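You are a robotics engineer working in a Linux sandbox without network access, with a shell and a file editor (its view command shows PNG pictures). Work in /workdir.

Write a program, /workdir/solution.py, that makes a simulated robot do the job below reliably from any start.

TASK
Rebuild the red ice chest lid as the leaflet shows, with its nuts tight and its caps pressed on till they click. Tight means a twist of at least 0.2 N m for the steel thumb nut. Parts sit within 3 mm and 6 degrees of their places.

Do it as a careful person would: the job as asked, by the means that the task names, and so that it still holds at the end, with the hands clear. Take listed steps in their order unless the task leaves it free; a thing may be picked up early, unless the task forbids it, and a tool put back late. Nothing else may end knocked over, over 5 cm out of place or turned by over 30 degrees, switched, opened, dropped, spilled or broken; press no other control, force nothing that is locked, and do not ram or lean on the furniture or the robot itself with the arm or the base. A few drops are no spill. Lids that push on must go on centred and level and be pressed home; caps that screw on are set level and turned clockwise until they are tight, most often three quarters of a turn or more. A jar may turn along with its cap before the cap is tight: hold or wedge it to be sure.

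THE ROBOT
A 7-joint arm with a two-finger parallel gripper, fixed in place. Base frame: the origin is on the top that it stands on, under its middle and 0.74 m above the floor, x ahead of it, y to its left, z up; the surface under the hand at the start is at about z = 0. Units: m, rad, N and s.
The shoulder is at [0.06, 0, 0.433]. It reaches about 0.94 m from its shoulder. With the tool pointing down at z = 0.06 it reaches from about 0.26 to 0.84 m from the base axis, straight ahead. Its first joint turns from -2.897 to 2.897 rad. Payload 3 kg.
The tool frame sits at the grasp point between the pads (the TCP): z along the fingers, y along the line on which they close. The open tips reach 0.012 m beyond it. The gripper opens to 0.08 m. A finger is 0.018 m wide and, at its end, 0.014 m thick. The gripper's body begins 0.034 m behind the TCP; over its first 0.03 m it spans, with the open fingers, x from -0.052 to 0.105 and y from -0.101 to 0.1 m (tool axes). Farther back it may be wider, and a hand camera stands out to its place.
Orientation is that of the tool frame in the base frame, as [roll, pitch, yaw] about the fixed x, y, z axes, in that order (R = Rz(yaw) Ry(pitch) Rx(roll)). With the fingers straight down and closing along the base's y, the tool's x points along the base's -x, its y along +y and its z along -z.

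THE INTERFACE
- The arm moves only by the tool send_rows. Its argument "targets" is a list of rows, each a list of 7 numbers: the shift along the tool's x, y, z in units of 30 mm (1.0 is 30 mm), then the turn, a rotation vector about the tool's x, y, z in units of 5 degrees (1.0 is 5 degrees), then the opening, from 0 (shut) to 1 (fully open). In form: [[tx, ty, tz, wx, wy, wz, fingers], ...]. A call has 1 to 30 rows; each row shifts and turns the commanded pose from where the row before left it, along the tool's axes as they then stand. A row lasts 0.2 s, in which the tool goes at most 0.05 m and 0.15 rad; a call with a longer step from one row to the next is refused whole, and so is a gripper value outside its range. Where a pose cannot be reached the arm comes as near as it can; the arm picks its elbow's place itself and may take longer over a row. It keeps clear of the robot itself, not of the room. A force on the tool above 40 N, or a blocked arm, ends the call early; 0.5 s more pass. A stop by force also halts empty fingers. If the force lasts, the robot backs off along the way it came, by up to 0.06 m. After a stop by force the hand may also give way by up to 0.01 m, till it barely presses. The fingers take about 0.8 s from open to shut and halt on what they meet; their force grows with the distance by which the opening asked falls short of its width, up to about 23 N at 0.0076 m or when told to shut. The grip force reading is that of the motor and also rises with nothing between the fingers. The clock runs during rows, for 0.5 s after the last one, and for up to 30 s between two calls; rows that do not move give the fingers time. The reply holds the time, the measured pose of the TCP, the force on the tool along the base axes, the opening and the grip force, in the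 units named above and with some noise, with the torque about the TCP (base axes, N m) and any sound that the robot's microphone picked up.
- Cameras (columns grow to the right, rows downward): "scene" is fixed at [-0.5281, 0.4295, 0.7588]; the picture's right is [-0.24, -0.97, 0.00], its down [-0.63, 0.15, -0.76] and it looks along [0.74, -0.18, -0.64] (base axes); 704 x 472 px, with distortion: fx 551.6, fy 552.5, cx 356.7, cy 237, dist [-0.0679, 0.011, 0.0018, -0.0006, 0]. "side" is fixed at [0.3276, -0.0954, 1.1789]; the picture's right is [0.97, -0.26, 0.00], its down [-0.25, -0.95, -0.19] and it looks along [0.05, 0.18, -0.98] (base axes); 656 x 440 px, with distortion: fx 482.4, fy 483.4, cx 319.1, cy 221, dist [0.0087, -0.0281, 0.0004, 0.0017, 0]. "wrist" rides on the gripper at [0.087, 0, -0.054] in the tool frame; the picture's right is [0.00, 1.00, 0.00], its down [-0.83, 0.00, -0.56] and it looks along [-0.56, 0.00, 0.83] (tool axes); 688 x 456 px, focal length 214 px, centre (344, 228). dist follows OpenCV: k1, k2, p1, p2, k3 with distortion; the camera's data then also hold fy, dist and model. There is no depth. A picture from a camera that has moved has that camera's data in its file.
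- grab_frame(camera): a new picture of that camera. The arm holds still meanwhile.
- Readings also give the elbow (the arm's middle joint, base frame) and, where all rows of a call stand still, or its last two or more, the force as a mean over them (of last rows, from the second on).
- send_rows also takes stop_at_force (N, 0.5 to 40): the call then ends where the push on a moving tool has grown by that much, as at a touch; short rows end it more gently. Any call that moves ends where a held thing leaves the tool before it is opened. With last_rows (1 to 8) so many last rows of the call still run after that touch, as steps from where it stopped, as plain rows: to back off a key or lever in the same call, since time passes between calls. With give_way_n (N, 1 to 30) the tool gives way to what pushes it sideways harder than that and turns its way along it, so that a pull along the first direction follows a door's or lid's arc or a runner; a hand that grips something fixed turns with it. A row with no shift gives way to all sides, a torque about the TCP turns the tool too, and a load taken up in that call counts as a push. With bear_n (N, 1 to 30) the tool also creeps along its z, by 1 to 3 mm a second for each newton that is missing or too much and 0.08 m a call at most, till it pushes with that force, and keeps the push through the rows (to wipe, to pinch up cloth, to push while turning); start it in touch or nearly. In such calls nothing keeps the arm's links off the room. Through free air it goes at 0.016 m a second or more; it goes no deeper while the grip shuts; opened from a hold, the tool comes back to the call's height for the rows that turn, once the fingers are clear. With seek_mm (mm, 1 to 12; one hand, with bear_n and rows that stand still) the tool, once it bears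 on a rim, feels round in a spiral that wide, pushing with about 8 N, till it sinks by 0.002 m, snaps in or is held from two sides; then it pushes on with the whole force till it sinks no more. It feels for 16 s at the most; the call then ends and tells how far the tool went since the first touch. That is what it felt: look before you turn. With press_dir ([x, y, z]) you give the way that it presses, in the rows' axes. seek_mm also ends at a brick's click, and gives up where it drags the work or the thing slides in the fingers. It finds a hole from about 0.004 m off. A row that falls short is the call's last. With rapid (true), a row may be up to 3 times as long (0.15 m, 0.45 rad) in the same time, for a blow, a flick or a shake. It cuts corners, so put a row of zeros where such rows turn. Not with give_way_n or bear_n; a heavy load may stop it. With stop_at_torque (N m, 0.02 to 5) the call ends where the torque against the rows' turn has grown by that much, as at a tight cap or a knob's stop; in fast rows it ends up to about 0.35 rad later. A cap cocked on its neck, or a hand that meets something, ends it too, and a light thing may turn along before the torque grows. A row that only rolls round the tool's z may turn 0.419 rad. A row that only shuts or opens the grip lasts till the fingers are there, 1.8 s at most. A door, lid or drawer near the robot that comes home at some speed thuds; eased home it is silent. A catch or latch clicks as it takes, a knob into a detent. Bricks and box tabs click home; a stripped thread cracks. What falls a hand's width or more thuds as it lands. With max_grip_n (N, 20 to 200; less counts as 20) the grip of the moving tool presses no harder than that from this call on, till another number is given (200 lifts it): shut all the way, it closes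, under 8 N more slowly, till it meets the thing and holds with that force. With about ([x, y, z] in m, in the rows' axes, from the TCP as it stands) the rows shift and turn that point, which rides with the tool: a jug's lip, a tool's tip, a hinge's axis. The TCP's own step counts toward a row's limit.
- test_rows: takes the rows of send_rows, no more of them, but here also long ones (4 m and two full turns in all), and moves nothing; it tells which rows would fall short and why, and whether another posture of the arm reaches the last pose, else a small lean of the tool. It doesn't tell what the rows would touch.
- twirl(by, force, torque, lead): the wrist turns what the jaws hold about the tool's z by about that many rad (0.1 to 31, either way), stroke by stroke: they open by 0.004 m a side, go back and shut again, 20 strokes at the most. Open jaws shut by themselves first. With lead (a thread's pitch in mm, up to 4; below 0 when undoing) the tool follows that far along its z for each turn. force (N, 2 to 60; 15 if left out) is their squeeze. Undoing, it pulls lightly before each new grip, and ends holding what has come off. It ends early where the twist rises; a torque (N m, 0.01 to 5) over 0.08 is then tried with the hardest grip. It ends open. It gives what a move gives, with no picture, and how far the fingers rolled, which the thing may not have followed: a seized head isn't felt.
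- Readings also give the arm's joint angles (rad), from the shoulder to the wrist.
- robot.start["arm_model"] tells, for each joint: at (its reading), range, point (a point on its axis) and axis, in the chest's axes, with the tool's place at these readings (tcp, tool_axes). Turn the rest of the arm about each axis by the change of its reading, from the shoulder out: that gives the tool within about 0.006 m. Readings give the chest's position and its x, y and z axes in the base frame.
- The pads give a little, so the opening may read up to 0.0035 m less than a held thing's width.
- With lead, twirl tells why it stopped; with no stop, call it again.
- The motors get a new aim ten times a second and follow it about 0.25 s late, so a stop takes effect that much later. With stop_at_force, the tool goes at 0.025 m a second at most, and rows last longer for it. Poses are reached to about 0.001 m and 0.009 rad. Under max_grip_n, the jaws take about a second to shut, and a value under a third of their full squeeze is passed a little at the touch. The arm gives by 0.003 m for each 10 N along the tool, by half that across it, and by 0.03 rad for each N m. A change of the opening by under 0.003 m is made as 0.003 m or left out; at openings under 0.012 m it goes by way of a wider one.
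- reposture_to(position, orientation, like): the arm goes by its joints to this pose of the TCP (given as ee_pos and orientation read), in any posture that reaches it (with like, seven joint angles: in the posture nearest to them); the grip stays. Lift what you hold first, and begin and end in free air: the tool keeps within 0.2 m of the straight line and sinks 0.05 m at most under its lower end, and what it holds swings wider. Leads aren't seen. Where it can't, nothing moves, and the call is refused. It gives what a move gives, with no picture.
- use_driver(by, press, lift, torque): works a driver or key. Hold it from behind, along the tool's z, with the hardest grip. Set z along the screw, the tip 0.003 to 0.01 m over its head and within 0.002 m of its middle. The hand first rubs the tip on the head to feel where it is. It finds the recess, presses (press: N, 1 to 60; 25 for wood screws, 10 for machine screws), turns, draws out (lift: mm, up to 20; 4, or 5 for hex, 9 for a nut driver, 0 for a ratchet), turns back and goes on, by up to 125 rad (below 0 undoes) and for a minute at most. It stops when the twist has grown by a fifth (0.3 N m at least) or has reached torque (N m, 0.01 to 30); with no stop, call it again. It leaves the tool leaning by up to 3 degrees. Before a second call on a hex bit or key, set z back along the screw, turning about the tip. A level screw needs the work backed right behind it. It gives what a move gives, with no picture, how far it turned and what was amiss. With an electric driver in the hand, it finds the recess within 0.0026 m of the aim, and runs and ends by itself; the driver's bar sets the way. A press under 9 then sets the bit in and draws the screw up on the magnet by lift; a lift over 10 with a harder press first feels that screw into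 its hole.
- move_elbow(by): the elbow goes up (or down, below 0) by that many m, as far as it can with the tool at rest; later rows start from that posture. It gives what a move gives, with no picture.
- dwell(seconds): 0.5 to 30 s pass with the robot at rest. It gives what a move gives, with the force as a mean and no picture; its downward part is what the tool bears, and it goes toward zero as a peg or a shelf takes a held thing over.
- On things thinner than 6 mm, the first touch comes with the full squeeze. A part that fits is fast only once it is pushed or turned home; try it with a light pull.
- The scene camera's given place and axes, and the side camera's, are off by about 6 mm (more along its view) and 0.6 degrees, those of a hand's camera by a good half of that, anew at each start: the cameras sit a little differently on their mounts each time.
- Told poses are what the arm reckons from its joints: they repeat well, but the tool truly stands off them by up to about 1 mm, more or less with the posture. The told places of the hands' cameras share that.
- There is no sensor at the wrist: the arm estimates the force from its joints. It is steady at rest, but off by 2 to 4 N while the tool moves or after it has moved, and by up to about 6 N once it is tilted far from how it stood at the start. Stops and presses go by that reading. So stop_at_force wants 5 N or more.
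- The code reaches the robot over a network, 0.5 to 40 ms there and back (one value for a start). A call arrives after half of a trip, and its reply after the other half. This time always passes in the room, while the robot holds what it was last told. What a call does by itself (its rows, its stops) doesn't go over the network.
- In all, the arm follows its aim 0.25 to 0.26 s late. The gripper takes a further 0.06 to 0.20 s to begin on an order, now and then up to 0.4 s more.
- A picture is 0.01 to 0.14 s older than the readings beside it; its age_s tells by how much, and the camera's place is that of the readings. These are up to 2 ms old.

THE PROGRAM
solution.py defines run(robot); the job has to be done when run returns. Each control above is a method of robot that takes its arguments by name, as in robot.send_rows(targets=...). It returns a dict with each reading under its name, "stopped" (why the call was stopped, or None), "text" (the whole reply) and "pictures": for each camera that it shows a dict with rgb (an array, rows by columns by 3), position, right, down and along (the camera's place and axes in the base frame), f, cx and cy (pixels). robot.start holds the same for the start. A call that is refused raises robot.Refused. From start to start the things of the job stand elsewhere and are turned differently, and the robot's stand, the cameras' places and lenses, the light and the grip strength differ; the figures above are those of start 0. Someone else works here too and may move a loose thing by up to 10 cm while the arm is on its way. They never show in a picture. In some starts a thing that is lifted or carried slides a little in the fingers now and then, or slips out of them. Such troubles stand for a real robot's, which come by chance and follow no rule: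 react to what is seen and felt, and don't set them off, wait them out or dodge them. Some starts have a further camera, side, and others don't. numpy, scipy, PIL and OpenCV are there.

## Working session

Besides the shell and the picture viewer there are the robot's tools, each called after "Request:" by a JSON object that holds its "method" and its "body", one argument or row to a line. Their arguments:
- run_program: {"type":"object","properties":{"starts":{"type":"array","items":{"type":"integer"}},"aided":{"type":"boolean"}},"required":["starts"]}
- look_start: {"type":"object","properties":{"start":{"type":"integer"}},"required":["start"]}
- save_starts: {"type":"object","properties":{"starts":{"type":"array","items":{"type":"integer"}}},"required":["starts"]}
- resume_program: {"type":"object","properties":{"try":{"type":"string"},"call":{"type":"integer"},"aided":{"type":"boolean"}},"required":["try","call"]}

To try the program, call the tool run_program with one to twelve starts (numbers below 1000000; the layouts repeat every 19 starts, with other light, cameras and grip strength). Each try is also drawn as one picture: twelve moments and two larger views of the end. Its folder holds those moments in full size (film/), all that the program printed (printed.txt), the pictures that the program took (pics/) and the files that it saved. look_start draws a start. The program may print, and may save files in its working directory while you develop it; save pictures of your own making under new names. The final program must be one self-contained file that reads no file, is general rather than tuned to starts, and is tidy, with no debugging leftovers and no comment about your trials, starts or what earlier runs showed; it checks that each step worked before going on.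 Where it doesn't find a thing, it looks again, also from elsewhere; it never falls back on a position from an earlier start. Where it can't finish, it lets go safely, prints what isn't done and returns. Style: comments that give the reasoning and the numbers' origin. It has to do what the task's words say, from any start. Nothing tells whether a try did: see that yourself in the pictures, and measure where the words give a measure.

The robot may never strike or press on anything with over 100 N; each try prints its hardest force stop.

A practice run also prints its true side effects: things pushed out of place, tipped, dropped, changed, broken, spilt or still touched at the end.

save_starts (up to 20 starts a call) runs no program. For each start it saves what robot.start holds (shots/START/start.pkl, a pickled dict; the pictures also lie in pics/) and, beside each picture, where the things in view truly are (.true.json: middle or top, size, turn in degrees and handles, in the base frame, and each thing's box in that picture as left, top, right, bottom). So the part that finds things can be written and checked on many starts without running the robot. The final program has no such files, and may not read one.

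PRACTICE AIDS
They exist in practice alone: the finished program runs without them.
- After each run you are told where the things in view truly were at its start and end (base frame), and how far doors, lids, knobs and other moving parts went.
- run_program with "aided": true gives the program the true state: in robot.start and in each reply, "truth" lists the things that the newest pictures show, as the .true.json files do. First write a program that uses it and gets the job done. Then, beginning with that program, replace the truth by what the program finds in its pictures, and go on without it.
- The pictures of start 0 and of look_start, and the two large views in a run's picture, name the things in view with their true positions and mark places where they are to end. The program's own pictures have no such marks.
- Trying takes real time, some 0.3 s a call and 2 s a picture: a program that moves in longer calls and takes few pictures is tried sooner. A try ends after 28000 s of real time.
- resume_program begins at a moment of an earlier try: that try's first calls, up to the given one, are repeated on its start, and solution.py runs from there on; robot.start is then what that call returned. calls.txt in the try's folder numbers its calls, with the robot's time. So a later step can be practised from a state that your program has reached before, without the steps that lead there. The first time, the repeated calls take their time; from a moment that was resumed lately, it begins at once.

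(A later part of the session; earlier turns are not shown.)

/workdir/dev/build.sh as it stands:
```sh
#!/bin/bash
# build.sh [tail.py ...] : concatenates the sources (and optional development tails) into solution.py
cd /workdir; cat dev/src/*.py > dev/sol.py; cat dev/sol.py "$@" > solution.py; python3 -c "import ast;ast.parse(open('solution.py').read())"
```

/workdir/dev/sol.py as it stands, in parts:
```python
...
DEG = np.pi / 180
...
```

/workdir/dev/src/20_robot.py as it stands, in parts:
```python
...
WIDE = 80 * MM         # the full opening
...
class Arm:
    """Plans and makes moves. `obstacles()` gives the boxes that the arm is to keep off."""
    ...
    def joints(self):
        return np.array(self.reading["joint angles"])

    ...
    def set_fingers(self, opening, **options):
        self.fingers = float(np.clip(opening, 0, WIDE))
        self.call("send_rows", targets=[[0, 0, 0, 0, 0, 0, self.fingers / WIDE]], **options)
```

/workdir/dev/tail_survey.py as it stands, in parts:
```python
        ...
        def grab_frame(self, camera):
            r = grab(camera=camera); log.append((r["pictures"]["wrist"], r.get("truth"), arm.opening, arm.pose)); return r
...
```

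```bash
cd /workdir && sed -n 236,250p runs/012_start17/log.txt | cut -c1-300; echo ...; sed -n 345,466p runs/012_start17/log.txt | grep -v reposture | cut -c1-260; grep -n -i -E "twirl" runs/012_start17/calls.txt | cut -c1-400; cat runs/012_start17/printed.txt | head -20
```

```text
170 reposture_to {'position': [0.337, -0.225, 0.105], 'like': [-0.687, 0.375, 0.005, 2.782, 0.002, -0.016, 1.67], 'orientation': [-3.142, -0.002, 0.789]} -> [0.3377, -0.2245, 0.1046] F [-0.1, 0.5, 0.4] T [-0.14, -0.2, -0.06] op 0.0237 24.0 q [-0.69, 0.38, 0.01, 2.78, 0.01, -0.01, 1.66] 
171 grab_frame
# held 0.62 33 [ 0.59 -0.02 -0.32  5.87] [ 0.89  0.23  0.67 13.59]
# shell 1.0 87 [-0.13  1.16  0.29 -4.12] [0.16 0.25 0.27 2.09]
172 send_rows {'targets': [0.9, 1.2, 38.5, -0.0, 0.0, 0.2, 0.0, 3]} -> [0.339, -0.2246, 0.0656] F [1.0, 1.3, 0.1] T [-0.11, -0.08, 0.12] op 0.0237 23.9 q  
# above [ 0.25 -0.13  0.5 ] [ 0.02  0.17 -0.26]
173 send_rows {'targets': [-0.0, 0.0, 13.0, 0.0, 0.0, 0.0, 0.0, 5], 'stop_at_force': 6} -> [0.3386, -0.2248, 0.0603] F [1.2, 0.2, 0.3] T [-0.15, 0.09, -0.14] op 0.0237 24.5 q  
# down [-0.16 -0.27 -5.7 ] [ 0.02  0.17 -0.26]
174 twirl {'by': 12.0, 'force': 15, 'torque': 0.3, 'lead': 1.5} -> [0.3359, -0.2246, 0.0575] F [0.72, -0.3, -0.03] T [0.05, 0.0, -0.02] op 0.0378 0.0 q  
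175 twirl {'by': 12.0, 'force': 15, 'torque': 0.3, 'lead': 1.5} -> [0.3359, -0.2246, 0.0563] F [0.3, -0.28, 0.51] T [0.03, -0.09, -0.07] op 0.0378 0.1 q  
176 twirl {'by': 12.0, 'force': 15, 'torque': 0.3, 'lead': 1.5} -> [0.3355, -0.2238, 0.0546] F [1.55, 0.47, -0.11] T [0.0, 0.26, 0.12] op 0.0378 0.1 q  
177 send_rows {'targets': [0.0, 0.0, 0.0, 0.0, 0.0, 0.0, 30.0, 1]} -> [0.3357, -0.2239, 0.0552] F [1.35, 0.46, -0.34] T [0.05, 0.1, 0.05] op 0.0297 0.0 q  
178 send_rows {'targets': [-0.0, -0.0, -50.0, 0.0, 0.0, 0.0, 30.0, 3]} -> [0.3354, -0.2237, 0.1051] F [0.4, -0.8, -0.2] T [0.11, 0.01, -0.03] op 0.0297 0.1 q  
179 grab_frame
# TRUTH steel thumb nut [-0.69 -1.4   9.  ] 125.0 0 [0.034, 0.052]
...
254 grab_frame
# held 0.81 54 [-1.36  0.38  0.04 -2.73] [0.49 0.07 0.18 2.44]
# shell 0.0 0 [0. 0. 0. 0.] [1.5  1.5  1.   8.73]
255 send_rows {'targets': [0.1, -0.0, 30.5, -0.0, 0.0, -0.0, 0.0, 3]} -> [0.2604, -0.3096, 0.0741] F [0.0, -0.2, -0.8] T [0.05, 0.0, 0.05] op 0.0177 24.1 q  
# above [ 0.09 -0.27  0.2 ] [-0.09  0.11  0.05]
256 send_rows {'targets': [0.1, -0.0, 21.0, 0.0, 0.0, 0.0, 0.0, 8], 'stop_at_force': 6} -> [0.2599, -0.3089, 0.0673] F [0.5, 0.2, -1.2] T [-0.09, -0.02, -0.09] op 0.0177 24.0 q  
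# down [  0.75  -0.77 -12.5 ] [0.09 0.06 0.4 ]
257 send_rows {'targets': [0.0, 0.0, 0.0, 0.0, 0.0, 0.0, 0.0, 5], 'bear_n': 10, 'seek_mm': 3} -> [0.2615, -0.3066, 0.0548] F [-0.64, 0.94, 5.38] T [-0.02, -0.15, -0.22] op 0.0177 23.9 q  
258 send_rows {'targets': [0.0, 0.0, 0.0, 0.0, 0.0, 0.0, 23.4, 1]} -> [0.2615, -0.3066, 0.0548] F [0.31, -0.3, 0.63] T [0.04, 0.11, -0.27] op 0.0237 0.1 q  
259 send_rows {'targets': [-0.0, -0.0, -50.0, 0.0, 0.0, 0.0, 23.4, 3]} -> [0.2617, -0.3061, 0.1047] F [0.8, 0.3, -0.7] T [0.02, 0.01, 0.0] op 0.0237 0.1 q  
260 grab_frame
# TRUTH lid liner [-0.93  0.33 16.  ] 91.0 0 [0.026, 0.058]
# ===== cap 32.309298738
261 send_rows {'targets': [0.0, 0.0, 0.0, 0.0, 0.0, 0.0, 31.5, 1]} -> [0.2617, -0.3062, 0.1046] F [0.75, 0.23, -0.7] T [0.04, 0.03, -0.01] op 0.0318 0.0 q  
264 grab_frame
# inspect cap {'nut': (0.47, 44), 'cap': (0.98, 51)} [-0.13 -1.34]
265 send_rows {'targets': [-1.2, 0.6, 50.0, 0.0, 0.0, 0.0, 31.5, 3]} -> [0.4187, -0.6388, 0.0421] F [0.3, -0.2, 0.5] T [0.1, -0.01, -0.1] op 0.0318 0.1 q  
266 send_rows {'targets': [0.0, -0.0, 25.0, 0.0, 0.0, 0.0, 31.5, 2], 'stop_at_force': 6} -> [0.4187, -0.6387, 0.0166] F [0.1, 0.2, 0.9] T [0.02, -0.2, -0.13] op 0.0318 0.0 q  
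267 send_rows {'targets': [0.0, 0.0, 0.0, 0.0, 0.0, 0.0, 0.0, 1]} -> [0.4188, -0.6387, 0.0168] F [0.35, 0.09, 0.89] T [0.06, -0.17, 0.0] op 0.0171 23.8 q  
268 grab_frame
# held 0.77 10 [ 0.69  0.05 -0.19 -6.6 ] [ 2.21  0.47  1.48 37.3 ]
269 send_rows {'targets': [0.0, 0.0, -54.0, 0.0, 0.0, 0.0, 0.0, 4]} -> [0.4184, -0.6385, 0.0704] F [-0.4, 0.5, -0.1] T [0.04, -0.05, -0.18] op 0.0171 23.6 q  
273 grab_frame
# held 0.92 11 [-5.03 -0.02  2.12 96.71] [ 1.66  0.47  1.19 32.25]
# shell 1.0 37 [-0.5   0.92 -0.17  9.17] [0.4  0.24 0.18 3.18]
274 send_rows {'targets': [-0.1, 0.3, 37.5, -0.0, -0.0, -0.5, 0.0, 3]} -> [0.228, -0.1813, 0.0592] F [0.3, 0.9, 0.3] T [-0.02, 0.06, -0.1] op 0.0171 23.6 q  
# above [0.29 0.01 0.1 ] [-0.09 -0.06  0.03]
275 send_rows {'targets': [0.0, 0.0, 14.0, 0.0, 0.0, 0.0, 0.0, 5], 'stop_at_force': 6} -> [0.2277, -0.182, 0.0469] F [-0.6, -1.5, -2.9] T [0.02, -0.12, 0.05] op 0.0171 24.0 q  
# down [ 0.98  0.32 -0.1 ] [-0.09 -0.06  0.03]
276 send_rows {'targets': [-1.0, -0.3, 4.1, 0.1, 0.1, -0.0, 0.0, 3], 'stop_at_force': 25} -> [0.2282, -0.1818, 0.0469] F [-3.8, -5.9, 9.9] T [-0.04, 0.06, 0.04] op 0.0171 23.2 q  
277 send_rows {'targets': [0.0, 0.0, 0.0, 0.0, 0.0, 0.0, 23.5, 1]} -> [0.2282, -0.1817, 0.0469] F [0.51, 0.22, 0.04] T [-0.01, 0.0, 0.02] op 0.024 0.0 q  
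278 send_rows {'targets': [-0.0, 0.0, -50.0, 0.0, 0.0, 0.0, 23.5, 2]} -> [0.2287, -0.1802, 0.0937] F [1.9, -0.5, -0.4] T [-0.08, 0.32, -0.13] op 0.024 0.2 q  
279 grab_frame
# TRUTH press cap [-1.03 -0.27  9.  ] -9.0 0 [0.03, 0.047]
# ===== cap 34.182760806
280 send_rows {'targets': [0.0, 0.0, 0.0, 0.0, 0.0, 0.0, 31.5, 1]} -> [0.2287, -0.1803, 0.0932] F [1.9, -0.41, -0.17] T [-0.03, 0.3, -0.05] op 0.0321 0.2 q  
284 grab_frame
# inspect cap {'nut': (0.32, 30), 'cap': (0.96, 50)} [ 0.46 -0.71]
285 send_rows {'targets': [-0.8, -0.4, 50.0, 0.0, -0.0, 0.0, 31.5, 3]} -> [0.4654, -0.63, 0.0425] F [0.5, -0.4, -0.2] T [0.05, -0.03, -0.01] op 0.0321 0.1 q  
286 send_rows {'targets': [0.0, -0.0, 25.0, 0.0, 0.0, 0.0, 31.5, 2], 'stop_at_force': 6} -> [0.4649, -0.63, 0.0172] F [0.6, 0.4, 1.1] T [-0.16, -0.18, 0.05] op 0.0321 0.0 q  
287 send_rows {'targets': [0.0, 0.0, 0.0, 0.0, 0.0, 0.0, 0.0, 1]} -> [0.4648, -0.6299, 0.017] F [0.41, 0.42, 0.96] T [-0.18, -0.21, 0.01] op 0.0171 23.8 q  
288 grab_frame
# held 1.0 13 [ -2.65   0.07   2.06 -42.22] [ 1.81  0.45  1.28 33.13]
289 send_rows {'targets': [0.0, 0.0, -54.0, 0.0, 0.0, 0.0, 0.0, 4]} -> [0.4651, -0.6297, 0.0704] F [0.2, 0.1, 0.1] T [0.05, -0.04, -0.14] op 0.0171 24.0 q  
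294 grab_frame
# held 1.0 13 [ -3.89   0.11   3.23 -25.56] [ 1.45  0.42  1.04 33.14]
# shell 1.0 47 [-1.41  0.65  0.05  3.29] [0.26 0.45 0.35 3.04]
295 send_rows {'targets': [1.6, 0.2, 37.5, -0.0, -0.0, -0.2, 0.0, 3]} -> [0.2924, -0.1785, 0.0589] F [0.2, 1.1, -0.7] T [-0.17, 0.1, -0.05] op 0.0171 23.9 q  
# above [ 0.48 -0.09  0.6 ] [-0.09 -0.06  0.18]
296 send_rows {'targets': [0.0, 0.0, 14.0, 0.0, 0.0, 0.0, 0.0, 5], 'stop_at_force': 6} -> [0.2924, -0.1795, 0.0483] F [-1.1, -0.1, 1.9] T [-0.03, -0.05, -0.05] op 0.0171 24.5 q  
# down [-0.52 -0.09 -1.3 ] [-0.09 -0.06  0.18]
297 send_rows {'targets': [0.5, 0.1, 5.3, 0.1, 0.1, -0.2, 0.0, 3], 'stop_at_force': 25} -> [0.2922, -0.1797, 0.0468] F [-3.3, -1.6, 13.7] T [-0.1, -0.06, -0.08] op 0.0171 24.3 q  
298 send_rows {'targets': [0.0, 0.0, 0.0, 0.0, 0.0, 0.0, 23.5, 1]} -> [0.2922, -0.1797, 0.0467] F [-0.99, -0.08, 0.09] T [-0.06, -0.12, -0.04] op 0.024 0.0 q  
299 send_rows {'targets': [0.0, 0.0, -50.0, 0.0, 0.0, 0.0, 23.5, 2]} -> [0.2928, -0.1782, 0.0927] F [0.4, 0.1, -1.0] T [-0.15, -0.14, -0.17] op 0.024 0.2 q  
300 grab_frame
# TRUTH press cap [-0.83 -0.27  9.  ] -164.0 0 [0.03, 0.047]
# ===== cap 36.488136341
301 send_rows {'targets': [0.0, 0.0, 0.0, 0.0, 0.0, 0.0, 31.5, 1]} -> [0.2928, -0.1784, 0.0923] F [0.34, 0.09, -0.94] T [-0.13, -0.16, -0.16] op 0.0321 0.1 q  
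305 grab_frame
# inspect cap {'nut': (0.39, 37), 'cap': (0.98, 51)} [-0.61  0.97]
306 send_rows {'targets': [0.5, -1.0, 50.0, 0.0, 0.0, 0.0, 31.5, 3]} -> [0.3962, -0.6847, 0.0415] F [0.8, 1.4, 0.3] T [-0.17, 0.04, -0.14] op 0.0321 0.1 q  
307 send_rows {'targets': [0.0, -0.0, 25.0, 0.0, 0.0, 0.0, 31.5, 2], 'stop_at_force': 6} -> [0.3965, -0.6844, 0.0163] F [0.8, 1.0, 0.3] T [-0.07, -0.05, -0.06] op 0.0321 0.0 q  
308 send_rows {'targets': [0.0, 0.0, 0.0, 0.0, 0.0, 0.0, 0.0, 1]} -> [0.3966, -0.6846, 0.0167] F [0.83, 1.02, 0.26] T [-0.05, -0.09, -0.05] op 0.0171 24.3 q  
309 grab_frame
# held 0.85 11 [   0.93    0.08    1.61 -128.16] [ 2.06  0.46  1.41 37.76]
310 send_rows {'targets': [0.0, 0.0, -54.0, 0.0, 0.0, 0.0, 0.0, 4]} -> [0.3963, -0.6845, 0.0712] F [0.5, 0.3, 0.3] T [0.1, 0.06, -0.19] op 0.0171 24.2 q  
313 grab_frame
# held 0.69 9 [ 0.24  0.06 -0.15 39.94] [ 2.53  0.46  1.66 32.34]
# shell 1.0 37 [-0.85  0.49 -0.08  3.21] [0.38 0.24 0.19 3.19]
314 send_rows {'targets': [0.7, 0.9, 37.5, 0.0, 0.0, -0.2, 0.0, 3]} -> [0.2304, -0.4385, 0.0595] F [0.2, 1.0, 1.1] T [-0.07, 0.13, -0.07] op 0.0171 23.7 q  
# above [-0.34  0.42 -0.3 ] [0.21 0.   0.07]
315 send_rows {'targets': [-0.0, -0.0, 14.0, 0.0, 0.0, 0.0, 0.0, 5], 'stop_at_force': 6} -> [0.2299, -0.4374, 0.0536] F [-0.6, 2.2, 0.1] T [0.01, -0.21, -0.1] op 0.0171 24.2 q  
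# down [ 0.77 -0.07 -6.9 ] [0.21 0.06 0.07]
316 send_rows {'targets': [-0.8, 0.1, 10.9, -0.2, -0.1, -0.1, 0.0, 6], 'stop_at_force': 25} -> [0.2301, -0.4384, 0.0467] F [-2.4, 5.9, 11.3] T [0.1, -0.15, -0.01] op 0.0171 24.1 q  
317 send_rows {'targets': [0.0, 0.0, 0.0, 0.0, 0.0, 0.0, 23.5, 1]} -> [0.2301, -0.4384, 0.0467] F [-0.44, 0.57, 0.98] T [0.05, -0.17, -0.03] op 0.024 0.0 q  
318 send_rows {'targets': [0.0, 0.0, -50.0, 0.0, 0.0, 0.0, 23.5, 2]} -> [0.2298, -0.4385, 0.093] F [0.6, -0.5, -0.5] T [0.03, -0.02, -0.15] op 0.024 0.1 q  
319 grab_frame
# TRUTH press cap [0.97 0.92 9.  ] -42.0 0 [0.03, 0.047]
# ===== cap 37.622574266
320 send_rows {'targets': [0.0, 0.0, 0.0, 0.0, 0.0, 0.0, 31.5, 1]} -> [0.2298, -0.4388, 0.0929] F [0.64, -0.51, -0.24] T [0.05, 0.0, -0.14] op 0.0321 0.0 q  
322 grab_frame
# inspect cap {'nut': (0.39, 37), 'cap': (0.79, 41)} [ 1.52 -1.23]
323 send_rows {'targets': [0.2, 1.9, 50.0, 0.0, 0.0, -0.0, 31.5, 3]} -> [0.0872, -0.3012, 0.0418] F [0.4, 0.3, 0.3] T [-0.03, 0.02, -0.09] op 0.0321 0.0 q  
324 send_rows {'targets': [0.0, -0.0, 25.0, 0.0, 0.0, 0.0, 31.5, 2], 'stop_at_force': 6} -> [0.087, -0.3018, 0.0172] F [-0.4, 1.2, 0.3] T [0.03, -0.05, -0.06] op 0.0321 0.1 q  
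325 send_rows {'targets': [0.0, 0.0, 0.0, 0.0, 0.0, 0.0, 0.0, 1]} -> [0.087, -0.3017, 0.0172] F [-0.34, 1.17, 0.32] T [0.03, -0.05, -0.06] op 0.0171 24.4 q  
326 grab_frame
# held 0.62 8 [ 0.4  -0.04  0.04  8.93] [ 2.44  0.47  1.63 36.22]
327 send_rows {'targets': [0.0, 0.0, -54.0, 0.0, 0.0, 0.0, 0.0, 4]} -> [0.0868, -0.3012, 0.071] F [0.7, -0.4, -0.8] T [0.15, 0.02, -0.25] op 0.0171 23.7 q  
329 grab_frame
# held 0.62 8 [-0.18  0.03  0.06 45.22] [ 3.3   0.46  2.14 36.97]
# shell 1.0 36 [ 0.65  0.27 -0.17  5.91] [0.43 0.22 0.18 3.33]
330 send_rows {'targets': [-0.5, 1.0, 37.5, 0.0, -0.0, -0.3, 0.0, 3]} -> [0.2944, -0.4395, 0.0598] F [0.5, 0.3, 0.7] T [-0.03, -0.09, -0.1] op 0.0171 24.0 q  
# above [-0.11  0.29 -0.1 ] [-0.09  0.11 -0.07]
331 send_rows {'targets': [-0.0, 0.0, 14.0, 0.0, 0.0, 0.0, 0.0, 5], 'stop_at_force': 6} -> [0.294, -0.4386, 0.0486] F [0.6, 0.9, 1.6] T [-0.13, 0.05, -0.22] op 0.0171 23.4 q  
# down [ 0.8 -0.1 -1.4] [-0.02  0.17 -0.07]
332 send_rows {'targets': [-0.8, 0.1, 5.4, 0.0, -0.2, 0.1, 0.0, 3], 'stop_at_force': 25} -> [0.2938, -0.4386, 0.047] F [-2.5, 7.7, 12.6] T [-0.07, -0.04, -0.1] op 0.0171 23.7 q  
333 send_rows {'targets': [0.0, 0.0, 0.0, 0.0, 0.0, 0.0, 23.5, 1]} -> [0.2937, -0.4385, 0.047] F [0.47, 0.79, 0.97] T [-0.1, -0.16, -0.15] op 0.0231 0.1 q  
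334 send_rows {'targets': [0.0, -0.0, -50.0, 0.0, 0.0, 0.0, 23.5, 3]} -> [0.2944, -0.4402, 0.0927] F [0.8, 0.4, -1.3] T [-0.06, 0.05, -0.31] op 0.0231 0.0 q  
335 grab_frame
# TRUTH press cap [0.17 0.92 9.  ] -61.0 0 [0.03, 0.047]
174:174 275.8 s twirl
175:175 326.0 s twirl
176:176 376.0 s twirl
205:205 459.4 s twirl
206:206 499.9 s twirl
207:207 548.2 s twirl
236:236 623.4 s twirl
237:237 672.7 s twirl
238:238 721.2 s twirl
```

```bash
cd /workdir && sed -n 270,282p runs/012_start17/calls.txt | cut -c1-400; grep -n -i -E "stop" runs/012_start17/calls.txt | cut -c1-300 | head -20; sed -n 1,60p runs/012_start17/log.txt | cut -c1-220
```

```text
270 766.4 s reposture_to
271 769.6 s reposture_to
272 771.8 s reposture_to
273 771.9 s grab_frame
274 773.0 s send_rows
275 774.8 s send_rows
276 775.9 s send_rows
277 777.5 s send_rows
278 778.4 s send_rows
279 778.5 s grab_frame
280 780.3 s send_rows
281 782.9 s reposture_to
282 785.0 s reposture_to
1 reposture_to {'position': [0.26, -0.353, 0.198], 'like': [-1.055, 0.095, -0.0, 2.706, -0.0, 0.341, -2.626], 'orientation': [3.142, 0.0, -1.571]} -> [0.2603, -0.3536, 0.1982] F [0.6, 0.1, 0.4] T [-0.11, 0.05, -0.1] op 0
2 grab_frame
# study 0.99 284
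3 reposture_to {'position': [0.264, -0.308, 0.12], 'like': [-0.986, 0.325, -0.0, 2.765, 0.0, 0.052, -0.986], 'orientation': [3.142, 0.0, 3.142]} -> [0.2642, -0.3082, 0.12] F [0.6, 0.4, 0.8] T [-0.02, -0.15, 0.08] op 0.08
4 grab_frame
# study 1.0 269
5 reposture_to {'position': [0.248, -0.31, 0.103], 'like': [-0.631, 0.422, -0.18, 2.677, 0.985, 0.088, 1.363], 'orientation': [3.142, 0.0, 0.0]} -> [0.2478, -0.3101, 0.1028] F [0.0, 0.5, 0.2] T [-0.05, -0.19, -0.07] op 0
6 grab_frame
# study 0.97 259
7 reposture_to {'position': [0.26, -0.345, 0.113], 'like': [-1.26, 0.424, 0.162, 2.473, 0.166, 0.569, 0.315], 'orientation': [3.142, -0.349, 1.571]} -> [0.2603, -0.345, 0.1131] F [1.4, 0.5, 1.6] T [0.09, 0.13, 0.05] op 0
8 grab_frame
# study 1.0 235
9 reposture_to {'position': [0.293, -0.329, 0.094], 'like': [-0.779, 0.491, -0.129, 2.432, -0.127, 0.551, -0.259], 'orientation': [3.142, -0.349, 2.618]} -> [0.2936, -0.3292, 0.0939] F [-0.5, -0.7, 0.6] T [0.17, -0.15, -
10 grab_frame
# study 1.0 244
11 reposture_to {'position': [0.307, -0.544, 0.122], 'like': [-1.221, 0.764, 0.058, 1.74, 0.067, 0.938, 0.372], 'orientation': [-3.107, -0.311, 1.544]} -> [0.3069, -0.5439, 0.1221] F [0.3, 0.0, 1.8] T [-0.04, 0.05, -0.03
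12 reposture_to {'position': [0.176, -0.722, 0.215], 'like': [-1.67, 1.036, 0.251, 1.046, 0.256, 1.328, 1.011], 'orientation': [3.142, -0.524, 0.524]} -> [0.1762, -0.7221, 0.2142] F [0.1, -0.1, 1.0] T [0.01, 0.07, -0.15]
13 grab_frame
14 reposture_to {'position': [0.056, -0.6, 0.217], 'like': [-1.792, 0.644, 0.157, 1.684, 0.203, 1.204, 0.589], 'orientation': [-3.124, -0.47, 0.791]} -> [0.0564, -0.5993, 0.2176] F [1.0, 0.3, 1.0] T [0.0, 0.05, -0.03] op
15 reposture_to {'position': [-0.027, -0.401, 0.215], 'like': [-1.934, 0.255, 0.099, 2.326, 0.12, 1.073, 0.178], 'orientation': [3.142, -0.524, 1.047]} -> [-0.0266, -0.4017, 0.2143] F [0.9, 0.1, 1.6] T [-0.03, -0.13, 0.0
16 grab_frame
17 reposture_to {'position': [0.23, -0.324, 0.215], 'like': [-1.174, 0.155, 0.048, 2.474, 0.097, 1.029, 0.114], 'orientation': [-3.14, -0.521, 1.83]} -> [0.2307, -0.3236, 0.215] F [1.0, -1.0, 1.6] T [0.07, -0.05, 0.14] o
18 reposture_to {'position': [0.356, -0.122, 0.215], 'like': [-0.462, 0.057, 0.044, 2.619, 0.061, 0.988, 0.06], 'orientation': [3.142, -0.524, 2.618]} -> [0.3553, -0.1219, 0.2141] F [0.8, -0.3, 1.0] T [0.18, -0.04, -0.03
19 grab_frame
20 reposture_to {'position': [0.38, -0.475, 0.222], 'like': [-0.891, 0.591, -0.062, 1.738, -0.079, 1.251, -0.387], 'orientation': [3.058, -0.443, 2.638]} -> [0.3791, -0.4755, 0.2216] F [1.2, 0.4, 2.0] T [-0.01, -0.06, -0
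21 reposture_to {'position': [0.117, -0.723, 0.215], 'like': [-1.287, 1.125, -0.203, 0.856, -0.214, 1.514, -0.834], 'orientation': [3.142, -0.524, 2.618]} -> [0.1174, -0.7231, 0.214] F [1.1, -0.6, -0.1] T [0.34, 0.18, -0
22 grab_frame
23 reposture_to {'position': [0.455, -0.698, 0.215], 'like': [-1.061, 0.885, 0.006, 1.489, 0.005, 0.243, -3.157], 'orientation': [-3.142, -0.524, -1.047]} -> [0.455, -0.6984, 0.2149] F [0.6, 0.4, -0.4] T [-0.08, -0.13, -
24 grab_frame
25 reposture_to {'position': [0.374, -0.43, 0.239], 'like': [-0.939, 0.257, -0.0, 2.287, -0.0, 0.597, -0.939], 'orientation': [3.142, 0.0, 3.142]} -> [0.3748, -0.4293, 0.2394] F [-0.7, 0.0, -0.2] T [0.32, -0.22, -0.11] o
26 grab_frame
# ===== long foam 17.089462414
27 send_rows {'targets': [0.0, 0.0, 0.0, 0.0, 0.0, 0.0, 55.0, 1]} -> [0.3747, -0.4295, 0.2393] F [-0.62, 0.09, -0.14] T [0.31, -0.22, -0.13] op 0.0549 0.1 q  
28 reposture_to {'position': [0.44, -0.489, 0.105], 'like': [-0.91, 0.745, -0.0, 1.895, -0.0, 0.501, -1.961], 'orientation': [-3.142, 0.0, -2.091]} -> [0.4409, -0.4892, 0.1048] F [0.1, -0.1, 0.6] T [-0.01, -0.08, -0.07] 
29 grab_frame
# inspect long foam {'long foam': (0.66, 58)} [-0.82 -1.37]
30 send_rows {'targets': [1.6, 0.0, 50.0, 0.0, -0.0, 0.8, 55.0, 3]} -> [0.4397, -0.4908, 0.0553] F [1.6, 0.5, 1.1] T [0.0, 0.21, 0.13] op 0.0549 0.0 q  
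31 send_rows {'targets': [0.0, -0.0, 25.0, 0.0, 0.0, 0.0, 55.0, 2], 'stop_at_force': 6} -> [0.4396, -0.4904, 0.0301] F [0.0, 0.7, 0.2] T [-0.09, -0.02, -0.09] op 0.0549 0.0 q  
32 send_rows {'targets': [0.0, 0.0, 0.0, 0.0, 0.0, 0.0, 36.0, 1]} -> [0.4397, -0.4906, 0.0306] F [-0.07, 0.87, 1.31] T [-0.17, 0.06, -0.07] op 0.0354 2.0 q  
33 grab_frame
# held 0.56 30 [ -3.71  -0.01   3.96 -59.55] [0.39 0.34 0.43 5.57]
34 send_rows {'targets': [0.0, 0.0, -54.0, 0.0, 0.0, 0.0, 36.0, 4]} -> [0.4392, -0.4906, 0.0847] F [0.3, -1.4, 0.4] T [0.17, -0.06, -0.27] op 0.0351 2.7 q  
35 reposture_to {'position': [0.366, -0.364, 0.115], 'like': [-0.883, 0.475, 0.008, 2.431, -0.015, 0.237, -1.383], 'orientation': [3.139, -0.0, -2.619]} -> [0.3651, -0.363, 0.1144] F [1.2, -0.8, -0.4] T [0.22, 0.08, -0.1
36 reposture_to {'position': [0.261, -0.221, 0.141], 'like': [-0.834, 0.155, -0.0, 2.992, 0.0, -0.005, -0.838], 'orientation': [3.142, 0.0, -3.138]} -> [0.2604, -0.2216, 0.1414] F [0.5, -1.1, 0.4] T [0.11, -0.15, -0.16] 
37 reposture_to {'position': [0.261, -0.221, 0.091], 'like': [-0.835, 0.406, -0.0, 2.921, 0.0, -0.186, -0.838], 'orientation': [3.142, 0.0, -3.138]} -> [0.2609, -0.2218, 0.0903] F [0.2, -0.1, 0.5] T [0.06, 0.12, -0.06] o
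38 grab_frame
# held 0.57 31 [ -3.89   0.06   3.66 -58.85] [0.36 0.28 0.4  5.35]
# shell 0.99 193 [ 0.25  0.23  0.54 -0.34] [0.11 0.07 0.1  0.99]
39 send_rows {'targets': [-0.3, -0.2, 31.5, 0.0, -0.0, 0.0, 36.0, 3]} -> [0.2609, -0.2218, 0.0595] F [-0.1, -0.6, 1.2] T [0.04, -0.03, 0.03] op 0.0351 2.3 q  
# above [ 0.02 -0.12  0.1 ] [ 0.03  0.   -0.22]
40 send_rows {'targets': [0.0, -0.0, 20.0, 0.0, 0.0, 0.0, 36.0, 7], 'stop_at_force': 6} -> [0.2614, -0.222, 0.04] F [2.0, 0.5, 0.8] T [-0.04, 0.0, -0.11] op 0.0351 2.3 q  
# down [-0.48 -0.33  1.1 ] [ 0.03  0.   -0.22]
41 send_rows {'targets': [0.0, 0.0, 0.0, 0.0, 0.0, 0.0, 45.0, 1]} -> [0.2616, -0.222, 0.0387] F [1.44, 0.28, 0.25] T [0.06, -0.05, -0.14] op 0.0453 0.1 q  
42 send_rows {'targets': [-0.0, -0.0, -20.0, 0.0, 0.0, 0.0, 45.0, 1]} -> [0.2612, -0.2215, 0.0593] F [0.5, -0.5, -0.1] T [0.03, 0.05, -0.15] op 0.0453 0.0 q  
43 send_rows {'targets': [0.0, 0.0, 0.0, 0.0, 0.0, 0.0, 12.0, 1]} -> [0.2612, -0.2215, 0.0591] F [0.41, -0.45, -0.08] T [0.01, 0.06, -0.16] op 0.0123 0.0 q  
44 send_rows {'targets': [-0.0, 0.0, 15.5, 0.0, 0.0, 0.0, 12.0, 4], 'stop_at_force': 6} -> [0.2607, -0.2217, 0.0463] F [-1.7, 2.5, 15.4] T [0.03, 0.13, -0.01] op 0.0123 0.0 q  
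45 send_rows {'targets': [-0.0, 0.0, -57.0, 0.0, 0.0, 0.0, 12.0, 3]} -> [0.2604, -0.2211, 0.1006] F [0.7, 0.4, 0.1] T [-0.15, 0.08, -0.07] op 0.0123 0.1 q  
46 grab_frame
# TRUTH long foam block [ 0.57 -0.4  12.5 ] -90.0 0 [0.008, 0.038]
# ===== short foam 18.415632371
```

View /workdir/runs/012_start17/film.png

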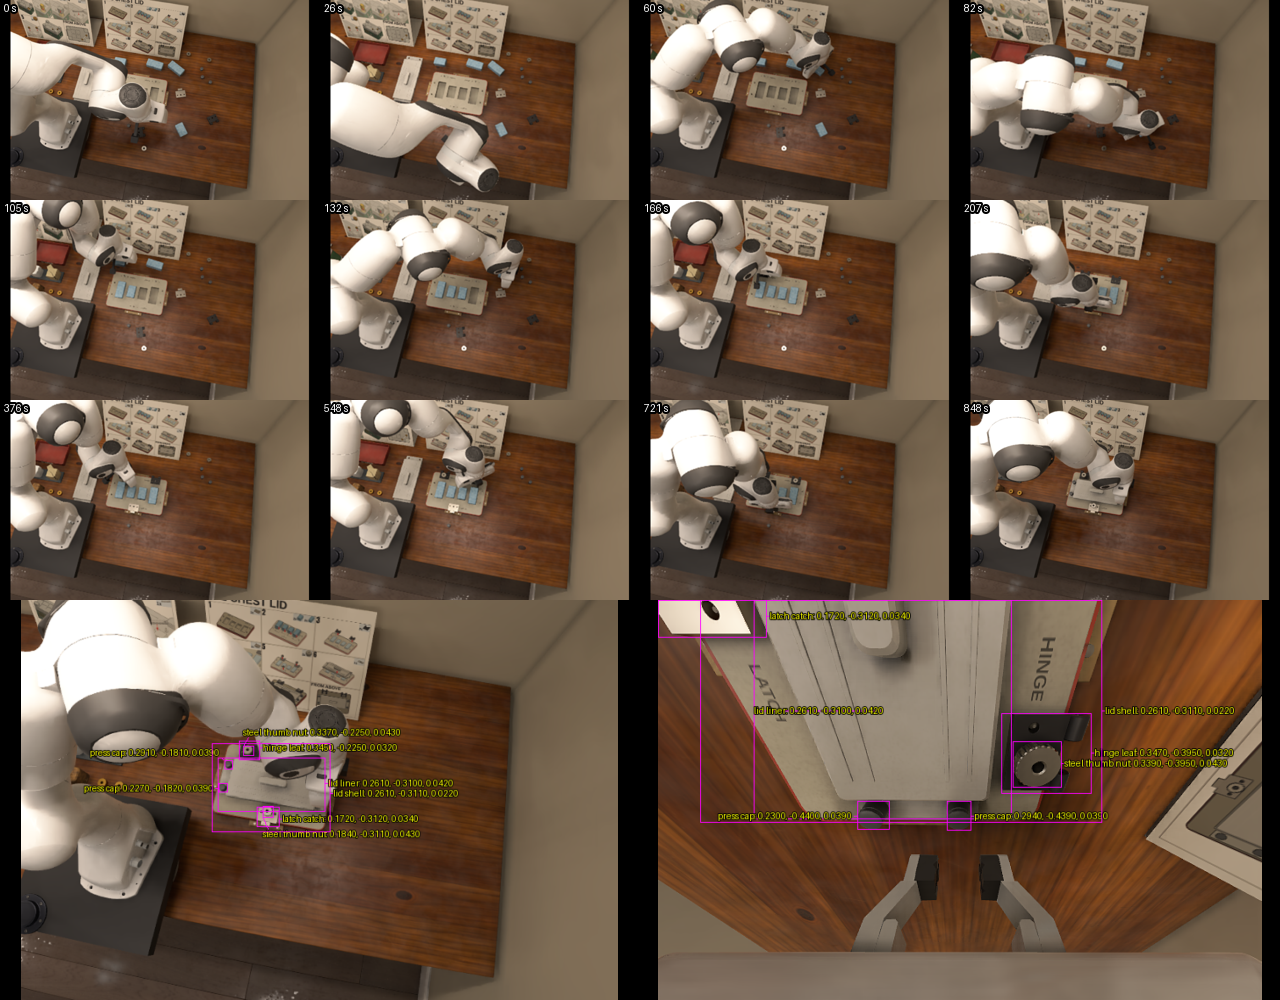

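```bash
cd /workdir && ls runs/012_start17/pics | head -100 | tr '\n' ' '; ls shots/0 shots/0/pics; cat dev/mont.py dev/cam.py dev/data.py dev/show.py
```

```text
000_scene.json 000_scene.png 000_side.json 000_side.png 000_wrist.json 000_wrist.png 002_wrist.json 002_wrist.png 005_wrist.json 005_wrist.png 007_wrist.json 007_wrist.png 010_wrist.json 010_wrist.png 012_wrist.json 012_wrist.png 016_wrist.json 016_wrist.png 020_wrist.json 020_wrist.png 023_wrist.json 023_wrist.png 027_wrist.json 027_wrist.png 030_wrist.json 030_wrist.png 032_wrist.json 032_wrist.png 036_wrist.json 036_wrist.png 041_wrist.json 041_wrist.png 047_wrist.json 047_wrist.png 056_wrist.json 056_wrist.png 060_wrist.json 060_wrist.png 065_wrist.json 065_wrist.png 070_wrist.json 070_wrist.png 079_wrist.json 079_wrist.png 083_wrist.json 083_wrist.png 088_wrist.json 088_wrist.png 091_wrist.json 091_wrist.png 101_wrist.json 101_wrist.png 104_wrist.json 104_wrist.png 109_wrist.json 109_wrist.png 118_wrist.json 118_wrist.png 122_wrist.json 122_wrist.png 127_wrist.json 127_wrist.png 136_wrist.json 136_wrist.png 140_wrist.json 140_wrist.png 144_wrist.json 144_wrist.png 147_wrist.json 147_wrist.png 153_wrist.json 153_wrist.png 158_wrist.json 158_wrist.png 162_wrist.json 162_wrist.png 165_wrist.json 165_wrist.png 171_wrist.json 171_wrist.png 174_wrist.json 174_wrist.png 179_wrist.json 179_wrist.png 184_wrist.json 184_wrist.png 189_wrist.json 189_wrist.png 192_wrist.json 192_wrist.png 197_wrist.json 197_wrist.png 200_wrist.json 200_wrist.png 211_wrist.json 211_wrist.png 215_wrist.json 215_wrist.png 219_wrist.json 219_wrist.png shots/0:
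pics
start.pkl

shots/0/pics:
000_scene.json
000_scene.png
000_scene.true.json
000_side.json
000_side.png
000_side.true.json
000_wrist.json
000_wrist.png
000_wrist.true.json
import sys
from PIL import Image
def mont(fs,out,cols=2,scale=1.0):
    ims=[Image.open(f).convert('RGB') for f in fs]
    w,h=int(ims[0].width*scale),int(ims[0].height*scale)
    W=Image.new('RGB',(cols*w,-(-len(ims)//cols)*h))
    for i,im in enumerate(ims): W.paste(im.resize((w,h),Image.LANCZOS),((i%cols)*w,(i//cols)*h))
    W.save(out)
if __name__=='__main__':
    mont(sys.argv[4:],sys.argv[1],int(sys.argv[2]),float(sys.argv[3]))
import numpy as np, cv2, json, pickle
def load(png):
    d=json.load(open(png[:-4]+'.json')); d={k:(np.array(v) if isinstance(v,list) else v) for k,v in d.items()}
    d['rgb']=cv2.imread(png)[:,:,::-1].copy(); return d
def project(c,P):
    P=np.asarray(P,float); d=P-c['position']
    z=d@c['along']; x=d@c['right']/z; y=d@c['down']/z
    if 'dist' in c:
        k1,k2,p1,p2,k3=c['dist']; r2=x*x+y*y; k=1+k1*r2+k2*r2*r2+k3*r2**3
        x,y=x*k+2*p1*x*y+p2*(r2+2*x*x), y*k+p1*(r2+2*y*y)+2*p2*x*y
    uv=np.stack([c['f']*x+c['cx'],c.get('fy',c['f'])*y+c['cy']],-1)
    uv[z<0.02]=-1e4
    return uv
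def ortho(c,x0,x1,y0,y1,z,res,T=None):
    xs=np.arange(x0,x1,res); ys=np.arange(y1,y0,-res)
    X,Y=np.meshgrid(xs,ys); P=np.stack([X,Y,np.full_like(X,z)],-1)
    if T is not None:
        a=T[2]; P=P@np.array([[np.cos(a),np.sin(a),0],[-np.sin(a),np.cos(a),0],[0,0,1]])+[T[0],T[1],0]
    uv=project(c,P).astype(np.float32)
    return cv2.remap(c['rgb'],uv[...,0],uv[...,1],cv2.INTER_CUBIC)
def grid(im,x0,y1,res,step):
    im=im.copy(); h,w=im.shape[:2]
    for x in np.arange(np.ceil(x0/step)*step,x0+w*res,step):
        u=int(round((x-x0)/res)); im[:,min(u,w-1)]=im[:,min(u,w-1)]//2+np.array([0,127,0],np.uint8)*(1 if abs(x)>1e-6 else 0)
    for y in np.arange(np.floor(y1/step)*step,y1-h*res,-step):
        v=int(round((y1-y)/res)); im[min(v,h-1)]=im[min(v,h-1)]//2+np.array([0,127,0],np.uint8)*(1 if abs(y)>1e-6 else 0)
    return im
def save(f,im): cv2.imwrite(f,np.ascontiguousarray(im[:,:,::-1]))
import sys,pickle,glob,time; sys.path.insert(0,'/workdir/dev')
from sol import *
from cam import save,load
np.set_printoptions(suppress=True,precision=2,linewidth=170)
KIND={'long foam block':'long foam','short foam block':'short foam','lid liner':'liner','hinge leaf':'hinge','latch catch':'latch','steel thumb nut':'nut','press cap':'cap'}
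def survey(run):
    d=pickle.load(open(run+'/survey.pkl','rb')); V=[]; T={}
    for p,tr,op,pose in d['log']:
        lens=Camera(p); lens.pose=d['lens']; V.append(View(p,d['mount'],past_hand(lens,op),0))
        for t in tr or []: T[(t['name'],tuple(np.round(t['centre'],2)))]=t
    d['views']=V; d['truth']=list(T.values())
    b=Bench(); b.settle(d['shell'],V,np.log(d['deck'][0]/d['deck'][1])); d['bench']=b
    return d
from data import *
def overlay(view,shape,pose,size=60,zoom=5,draw=True,gamma=0.6):
    rows=shape.edges(carry(inverse(pose),[view.eye])[0]); px=view.project(carry(pose,rows[:,0]))
    c=np.rint((px.max(0)+px.min(0))/2).astype(int); o=c-size//2
    M=np.array([[zoom,0,-o[0]*zoom],[0,zoom,-o[1]*zoom]],float)
    im=cv2.warpAffine(view.rgb,M,(size*zoom,size*zoom),flags=cv2.INTER_CUBIC); im=(255*np.clip(im/min(255,np.percentile(im,99.5)),0,1)**gamma).astype(np.uint8)
    if draw:
        for p in (px-o)*zoom: cv2.circle(im,tuple(np.rint(p).astype(int)),1,(0,255,0),-1)
    return im
def part_edges(shape):
    def edges(view,pose):
        rows=shape.edges(carry(inverse(pose),[view.eye])[0]); return rows[view.shows(carry(pose,rows[:,0]))]
    return edges
```

```bash
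cd /workdir && cat > dev/tail_log.py <<'EOF'
class Logged:
    """Development only."""
    PLAIN = ("t", "ee_pos", "orientation", "force", "mean force", "ft_torque", "opening", "gripper_force", "joint angles", "elbow", "chest position", "chest axes")
    def __init__(self, robot):
        self.r = robot; self.start = robot.start; self.Refused = robot.Refused; self.n = 0
        self.f = open("log.txt", "w"); self.pics = []; self.last = robot.start; self.truth = robot.start.get("truth")
        global say, LOG, note
        np.set_printoptions(suppress=True, precision=2, linewidth=200)
        note = lambda *w: self.note('#', *w)
        LOG = self
        def say(*w):
            print(*w); self.note("## ", *w)
    def note(self, *w):
        print(*w, file=self.f, flush=True)
    def __getattr__(self, name):
        def call(**k):
            self.n += 1
            short = {a: (np.round(np.sum(b, 0)[:6] * [30, 30, 30, 5, 5, 5], 1).tolist() + [round(b[-1][6] * 80, 1), len(b)] if a == "targets" else np.round(b, 3).tolist() if isinstance(b, (list, float)) else b) for a, b in k.items() if a not in ("like", "orientation")}
            try:
                r = getattr(self.r, name)(**k)
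            except self.Refused as e:
                self.note(self.n, name, k if name == "reposture_to" else short, "REFUSED", e); raise
            if name == "grab_frame":
                self.truth = r.get("truth"); self.note(self.n, name, "pic", len(self.pics))
                self.pics.append(dict(n=self.n, truth=self.truth, reading={a: self.last[a] for a in ("ee_pos", "orientation", "opening")}))
            elif "ee_pos" in r:
                self.last = r
                extra = " | ".join(l for l in r["text"].split("\n") if l and l.split(":")[0] not in self.PLAIN)
                self.note(self.n, f"t{r['t']:.0f}", name, *short.values(), "->", r["ee_pos"], "F", r.get("mean force", r["force"]), "T", r["ft_torque"], "op", r["opening"], r["gripper_force"], *(["q", np.round(r["joint angles"], 2).tolist()] if name == "reposture_to" else []), "<<" + extra + ">>" if extra else "")
            else:
                self.note(self.n, name, short, r["text"])
            return r
        return call
EOF
cat > dev/x_nut.py <<'EOF'
def run(robot):
    robot = Logged(robot)
    print(robot.start.keys()); print(robot.start["text"])
    r = robot.twirl(by=3.0, force=15, torque=0.3, lead=3.0)
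    print(r.keys()); print(r["text"])
    r = robot.twirl(by=3.0, force=15, torque=0.3, lead=3.0)
    print(r["text"])
    r = robot.grab_frame(camera="wrist")
    print([t for t in r["truth"] if "nut" in t["name"]])
EOF
bash dev/build.sh dev/tail_log.py dev/x_nut.py
```

```text
(no output)
```

Request:
{"method": "resume_program", "body": {
  "try": "runs/012_start17",
  "call": 173,
  "aided": true
}}

```text
start 17: the program ran to its end; ended at 266 s after 3 calls; force stops 0; side effects: none; picture: runs/013_start17/film.png
truly, at the start (base frame, m): long foam block middle [0.439, -0.49, 0.015], turned -31.0 degrees; short foam block middle [0.423, -0.178, 0.015], turned -1.0 degrees; short foam block middle [0.112, -0.568, 0.015], turned -55.0 degrees; long foam block middle [0.44, -0.371, 0.015], turned -9.0 degrees; lid liner middle [0.293, -0.025, 0.016], turned 0.0 degrees; hinge leaf middle [0.065, -0.368, 0.006], turned -161.0 degrees; hinge leaf middle [0.195, -0.723, 0.006], turned 123.0 degrees; latch catch middle [0.306, -0.535, 0.008], turned 108.0 degrees; steel thumb nut middle [0.54, -0.545, 0.009], turned -131.0 degrees; steel thumb nut middle [0.526, -0.664, 0.009], turned 66.0 degrees; steel thumb nut middle [-0.011, -0.402, 0.009], turned -29.0 degrees; press cap middle [0.396, -0.686, 0.009], turned -70.0 degrees; press cap middle [0.086, -0.302, 0.009], turned -107.0 degrees; press cap middle [0.465, -0.63, 0.009], turned -105.0 degrees; press cap middle [0.418, -0.639, 0.009], turned 142.0 degrees; lid shell middle [0.26, -0.31, 0.022], turned -90.0 degrees
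truly, at the end (base frame, m): long foam block middle [0.26, -0.222, 0.023], turned -90.0 degrees; short foam block middle [0.261, -0.339, 0.023], turned -90.0 degrees; short foam block middle [0.26, -0.28, 0.023], turned -90.0 degrees; long foam block middle [0.259, -0.397, 0.023], turned 90.0 degrees; lid liner middle [0.293, -0.025, 0.016], turned 0.0 degrees; hinge leaf middle [0.346, -0.224, 0.032], turned -90.0 degrees; hinge leaf middle [0.347, -0.394, 0.032], turned -90.0 degrees; latch catch middle [0.173, -0.31, 0.034], turned -90.0 degrees; steel thumb nut middle [0.54, -0.545, 0.009], turned -131.0 degrees; steel thumb nut middle [0.526, -0.664, 0.009], turned 66.0 degrees; steel thumb nut middle [0.337, -0.224, 0.048], turned 46.0 degrees; press cap middle [0.396, -0.686, 0.009], turned -70.0 degrees; press cap middle [0.086, -0.302, 0.009], turned -107.0 degrees; press cap middle [0.465, -0.63, 0.009], turned -105.0 degrees; press cap middle [0.418, -0.639, 0.009], turned 142.0 degrees; lid shell middle [0.26, -0.309, 0.022], turned -90.0 degrees
dict_keys(['stopped', 'text', 't', 'ee_pos', 'orientation', 'force', 'ft_torque', 'opening', 'gripper_force', 'joint angles', 'elbow', "joints allow a turn about the tool's z of", 'chest position', 'chest axes', 'stopped in row 4', 'truth', 'pictures', 'arm_model'])
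t: 227.6
ee_pos: [0.3387, -0.2248, 0.0604]
orientation: [-3.142, -0.005, 0.789]
force: [1.2, 0.2, 0.3]
ft_torque: [-0.15, 0.09, -0.14]
opening: 0.0237
gripper_force: 24.1
joint angles: [-0.695, 0.553, 0.016, 2.714, 0.023, -0.127, 1.649]
elbow: [0.242, -0.1501, 0.6591]
joints allow a turn about the tool's z of: [1.396, -6.283]
chest position: [0.0, 0.0, 0.433]
chest axes: [[1.0, 0.0, 0.0], [0.0, 1.0, 0.0], [0.0, 0.0, 1.0]]
stopped in row 4: the force on the tool changed by as much as was asked; the commanded pose now lies on the row's line, as far along as the tool got
dict_keys(['stopped', 'text', 't', 'ee_pos', 'orientation', 'force', 'mean force', 'ft_torque', 'opening', 'gripper_force', 'joint angles', 'elbow', 'chest position', 'chest axes', 'fingers rolled', 'strokes', 'truth', 'pictures'])
t: 242.8
ee_pos: [0.3375, -0.225, 0.06]
orientation: [3.138, 0.0, -0.126]
force: [1.6, -0.3, 0.3]
mean force: [1.61, -0.4, 0.37]
ft_torque: [0.22, 0.22, -0.09]
opening: 0.0378
gripper_force: 0.1
joint angles: [-0.66, 0.571, 0.143, 2.651, 0.801, -0.112, 1.93]
elbow: [0.256, -0.137, 0.655]
chest position: [0.0, 0.0, 0.433]
chest axes: [[1.0, 0.0, 0.0], [0.0, 1.0, 0.0], [0.0, 0.0, 1.0]]
fingers rolled: 3.002
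strokes: 2
t: 265.7
ee_pos: [0.3373, -0.2245, 0.0592]
orientation: [-3.141, 0.0, 0.005]
force: [0.9, -0.5, -0.3]
mean force: [0.83, -0.51, -0.27]
ft_torque: [-0.09, -0.04, 0.1]
opening: 0.0378
gripper_force: 0.1
joint angles: [-0.658, 0.574, 0.15, 2.641, 0.864, -0.108, 1.745]
elbow: [0.2581, -0.137, 0.6541]
chest position: [0.0, 0.0, 0.433]
chest axes: [[1.0, 0.0, 0.0], [0.0, 1.0, 0.0], [0.0, 0.0, 1.0]]
fingers rolled: 3.002
strokes: 3
[{'name': 'steel thumb nut', 'centre': [0.54, -0.545, 0.009], 'size': [0.025, 0.025, 0.018], 'yaw': -131.0, 'tilt': 0, 'foot_top_z': [0.0, 0.018]}, {'name': 'steel thumb nut', 'centre': [0.526, -0.664, 0.009], 'size': [0.025, 0.025, 0.018], 'yaw': 66.0, 'tilt': 0, 'foot_top_z': [0.0, 0.018]}, {'name': 'steel thumb nut', 'centre': [0.337, -0.224, 0.048], 'size': [0.025, 0.025, 0.018], 'yaw': 46.0, 'tilt': 0, 'foot_top_z': [0.039, 0.057]}]
```

```bash
cd /workdir && cat > dev/x_nut.py <<'EOF'
def run(robot):
    robot = Logged(robot)
    arm = Arm(robot, lambda: [])
    arm.fingers = 0
    def truth(r):
        note([(t["name"], t["centre"], t["yaw"], t["tilt"]) for t in r["truth"] if ("nut" in t["name"] and t["centre"][2] > 0.03) or "shell" in t["name"]])
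    def roll(angle, sink, op, rate=0.4, **k):
        n = int(np.ceil(abs(angle) / rate))
        arm.call("send_rows", targets=[[0, 0, sink / n / 0.03, 0, 0, angle / n / (5 * DEG), op / WIDE]] * n, **k)
        note("q", arm.joints); truth(arm.reading)
    robot.grab_frame(camera="wrist")
    for k in range(10):
        arm.set_fingers(0.033)
        roll(-3.3 - arm.joints[6], 0, 0.033)
        arm.set_fingers(0)
        roll(5.0, 0, 0, stop_at_torque=0.3)
        truth(robot.grab_frame(camera="wrist"))
        if arm.reading["stopped"]:
            for _ in range(3):
                roll(0.15, 0, 0, rate=0.05)
                arm.call("dwell", seconds=0.5)
            break
EOF
bash dev/build.sh dev/tail_log.py dev/x_nut.py
```

```text
(no output)
```

Request:
{"method": "resume_program", "body": {
  "try": "runs/012_start17",
  "call": 173,
  "aided": true
}}

```text
start 17: the program ran to its end; ended at 313 s after 52 calls; force stops 0; side effects: relid nut2 is still touched; picture: runs/014_start17/film.png
truly, at the start (base frame, m): long foam block middle [0.439, -0.49, 0.015], turned -31.0 degrees; short foam block middle [0.423, -0.178, 0.015], turned -1.0 degrees; short foam block middle [0.112, -0.568, 0.015], turned -55.0 degrees; long foam block middle [0.44, -0.371, 0.015], turned -9.0 degrees; lid liner middle [0.293, -0.025, 0.016], turned 0.0 degrees; hinge leaf middle [0.065, -0.368, 0.006], turned -161.0 degrees; hinge leaf middle [0.195, -0.723, 0.006], turned 123.0 degrees; latch catch middle [0.306, -0.535, 0.008], turned 108.0 degrees; steel thumb nut middle [0.54, -0.545, 0.009], turned -131.0 degrees; steel thumb nut middle [0.526, -0.664, 0.009], turned 66.0 degrees; steel thumb nut middle [-0.011, -0.402, 0.009], turned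 -29.0 degrees; press cap middle [0.396, -0.686, 0.009], turned -70.0 degrees; press cap middle [0.086, -0.302, 0.009], turned -107.0 degrees; press cap middle [0.465, -0.63, 0.009], turned -105.0 degrees; press cap middle [0.418, -0.639, 0.009], turned 142.0 degrees; lid shell middle [0.26, -0.31, 0.022], turned -90.0 degrees
truly, at the end (base frame, m): long foam block middle [0.261, -0.221, 0.023], turned -90.0 degrees; short foam block middle [0.261, -0.339, 0.023], turned -90.0 degrees; short foam block middle [0.26, -0.28, 0.023], turned -90.0 degrees; long foam block middle [0.259, -0.397, 0.023], turned 90.0 degrees; lid liner middle [0.293, -0.025, 0.016], turned 0.0 degrees; hinge leaf middle [0.348, -0.225, 0.032], turned -90.0 degrees; hinge leaf middle [0.346, -0.394, 0.032], turned -90.0 degrees; latch catch middle [0.174, -0.309, 0.034], turned -90.0 degrees; steel thumb nut middle [0.54, -0.545, 0.009], turned -131.0 degrees; steel thumb nut middle [0.526, -0.664, 0.009], turned 66.0 degrees; steel thumb nut middle [0.338, -0.225, 0.043], turned 17.0 degrees; press cap middle [0.396, -0.686, 0.009], turned -70.0 degrees; press cap middle [0.086, -0.302, 0.009], turned -107.0 degrees; press cap middle [0.465, -0.63, 0.009], turned -105.0 degrees; press cap middle [0.418, -0.639, 0.009], turned 142.0 degrees; lid shell middle [0.261, -0.309, 0.022], turned -90.0 degrees
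```

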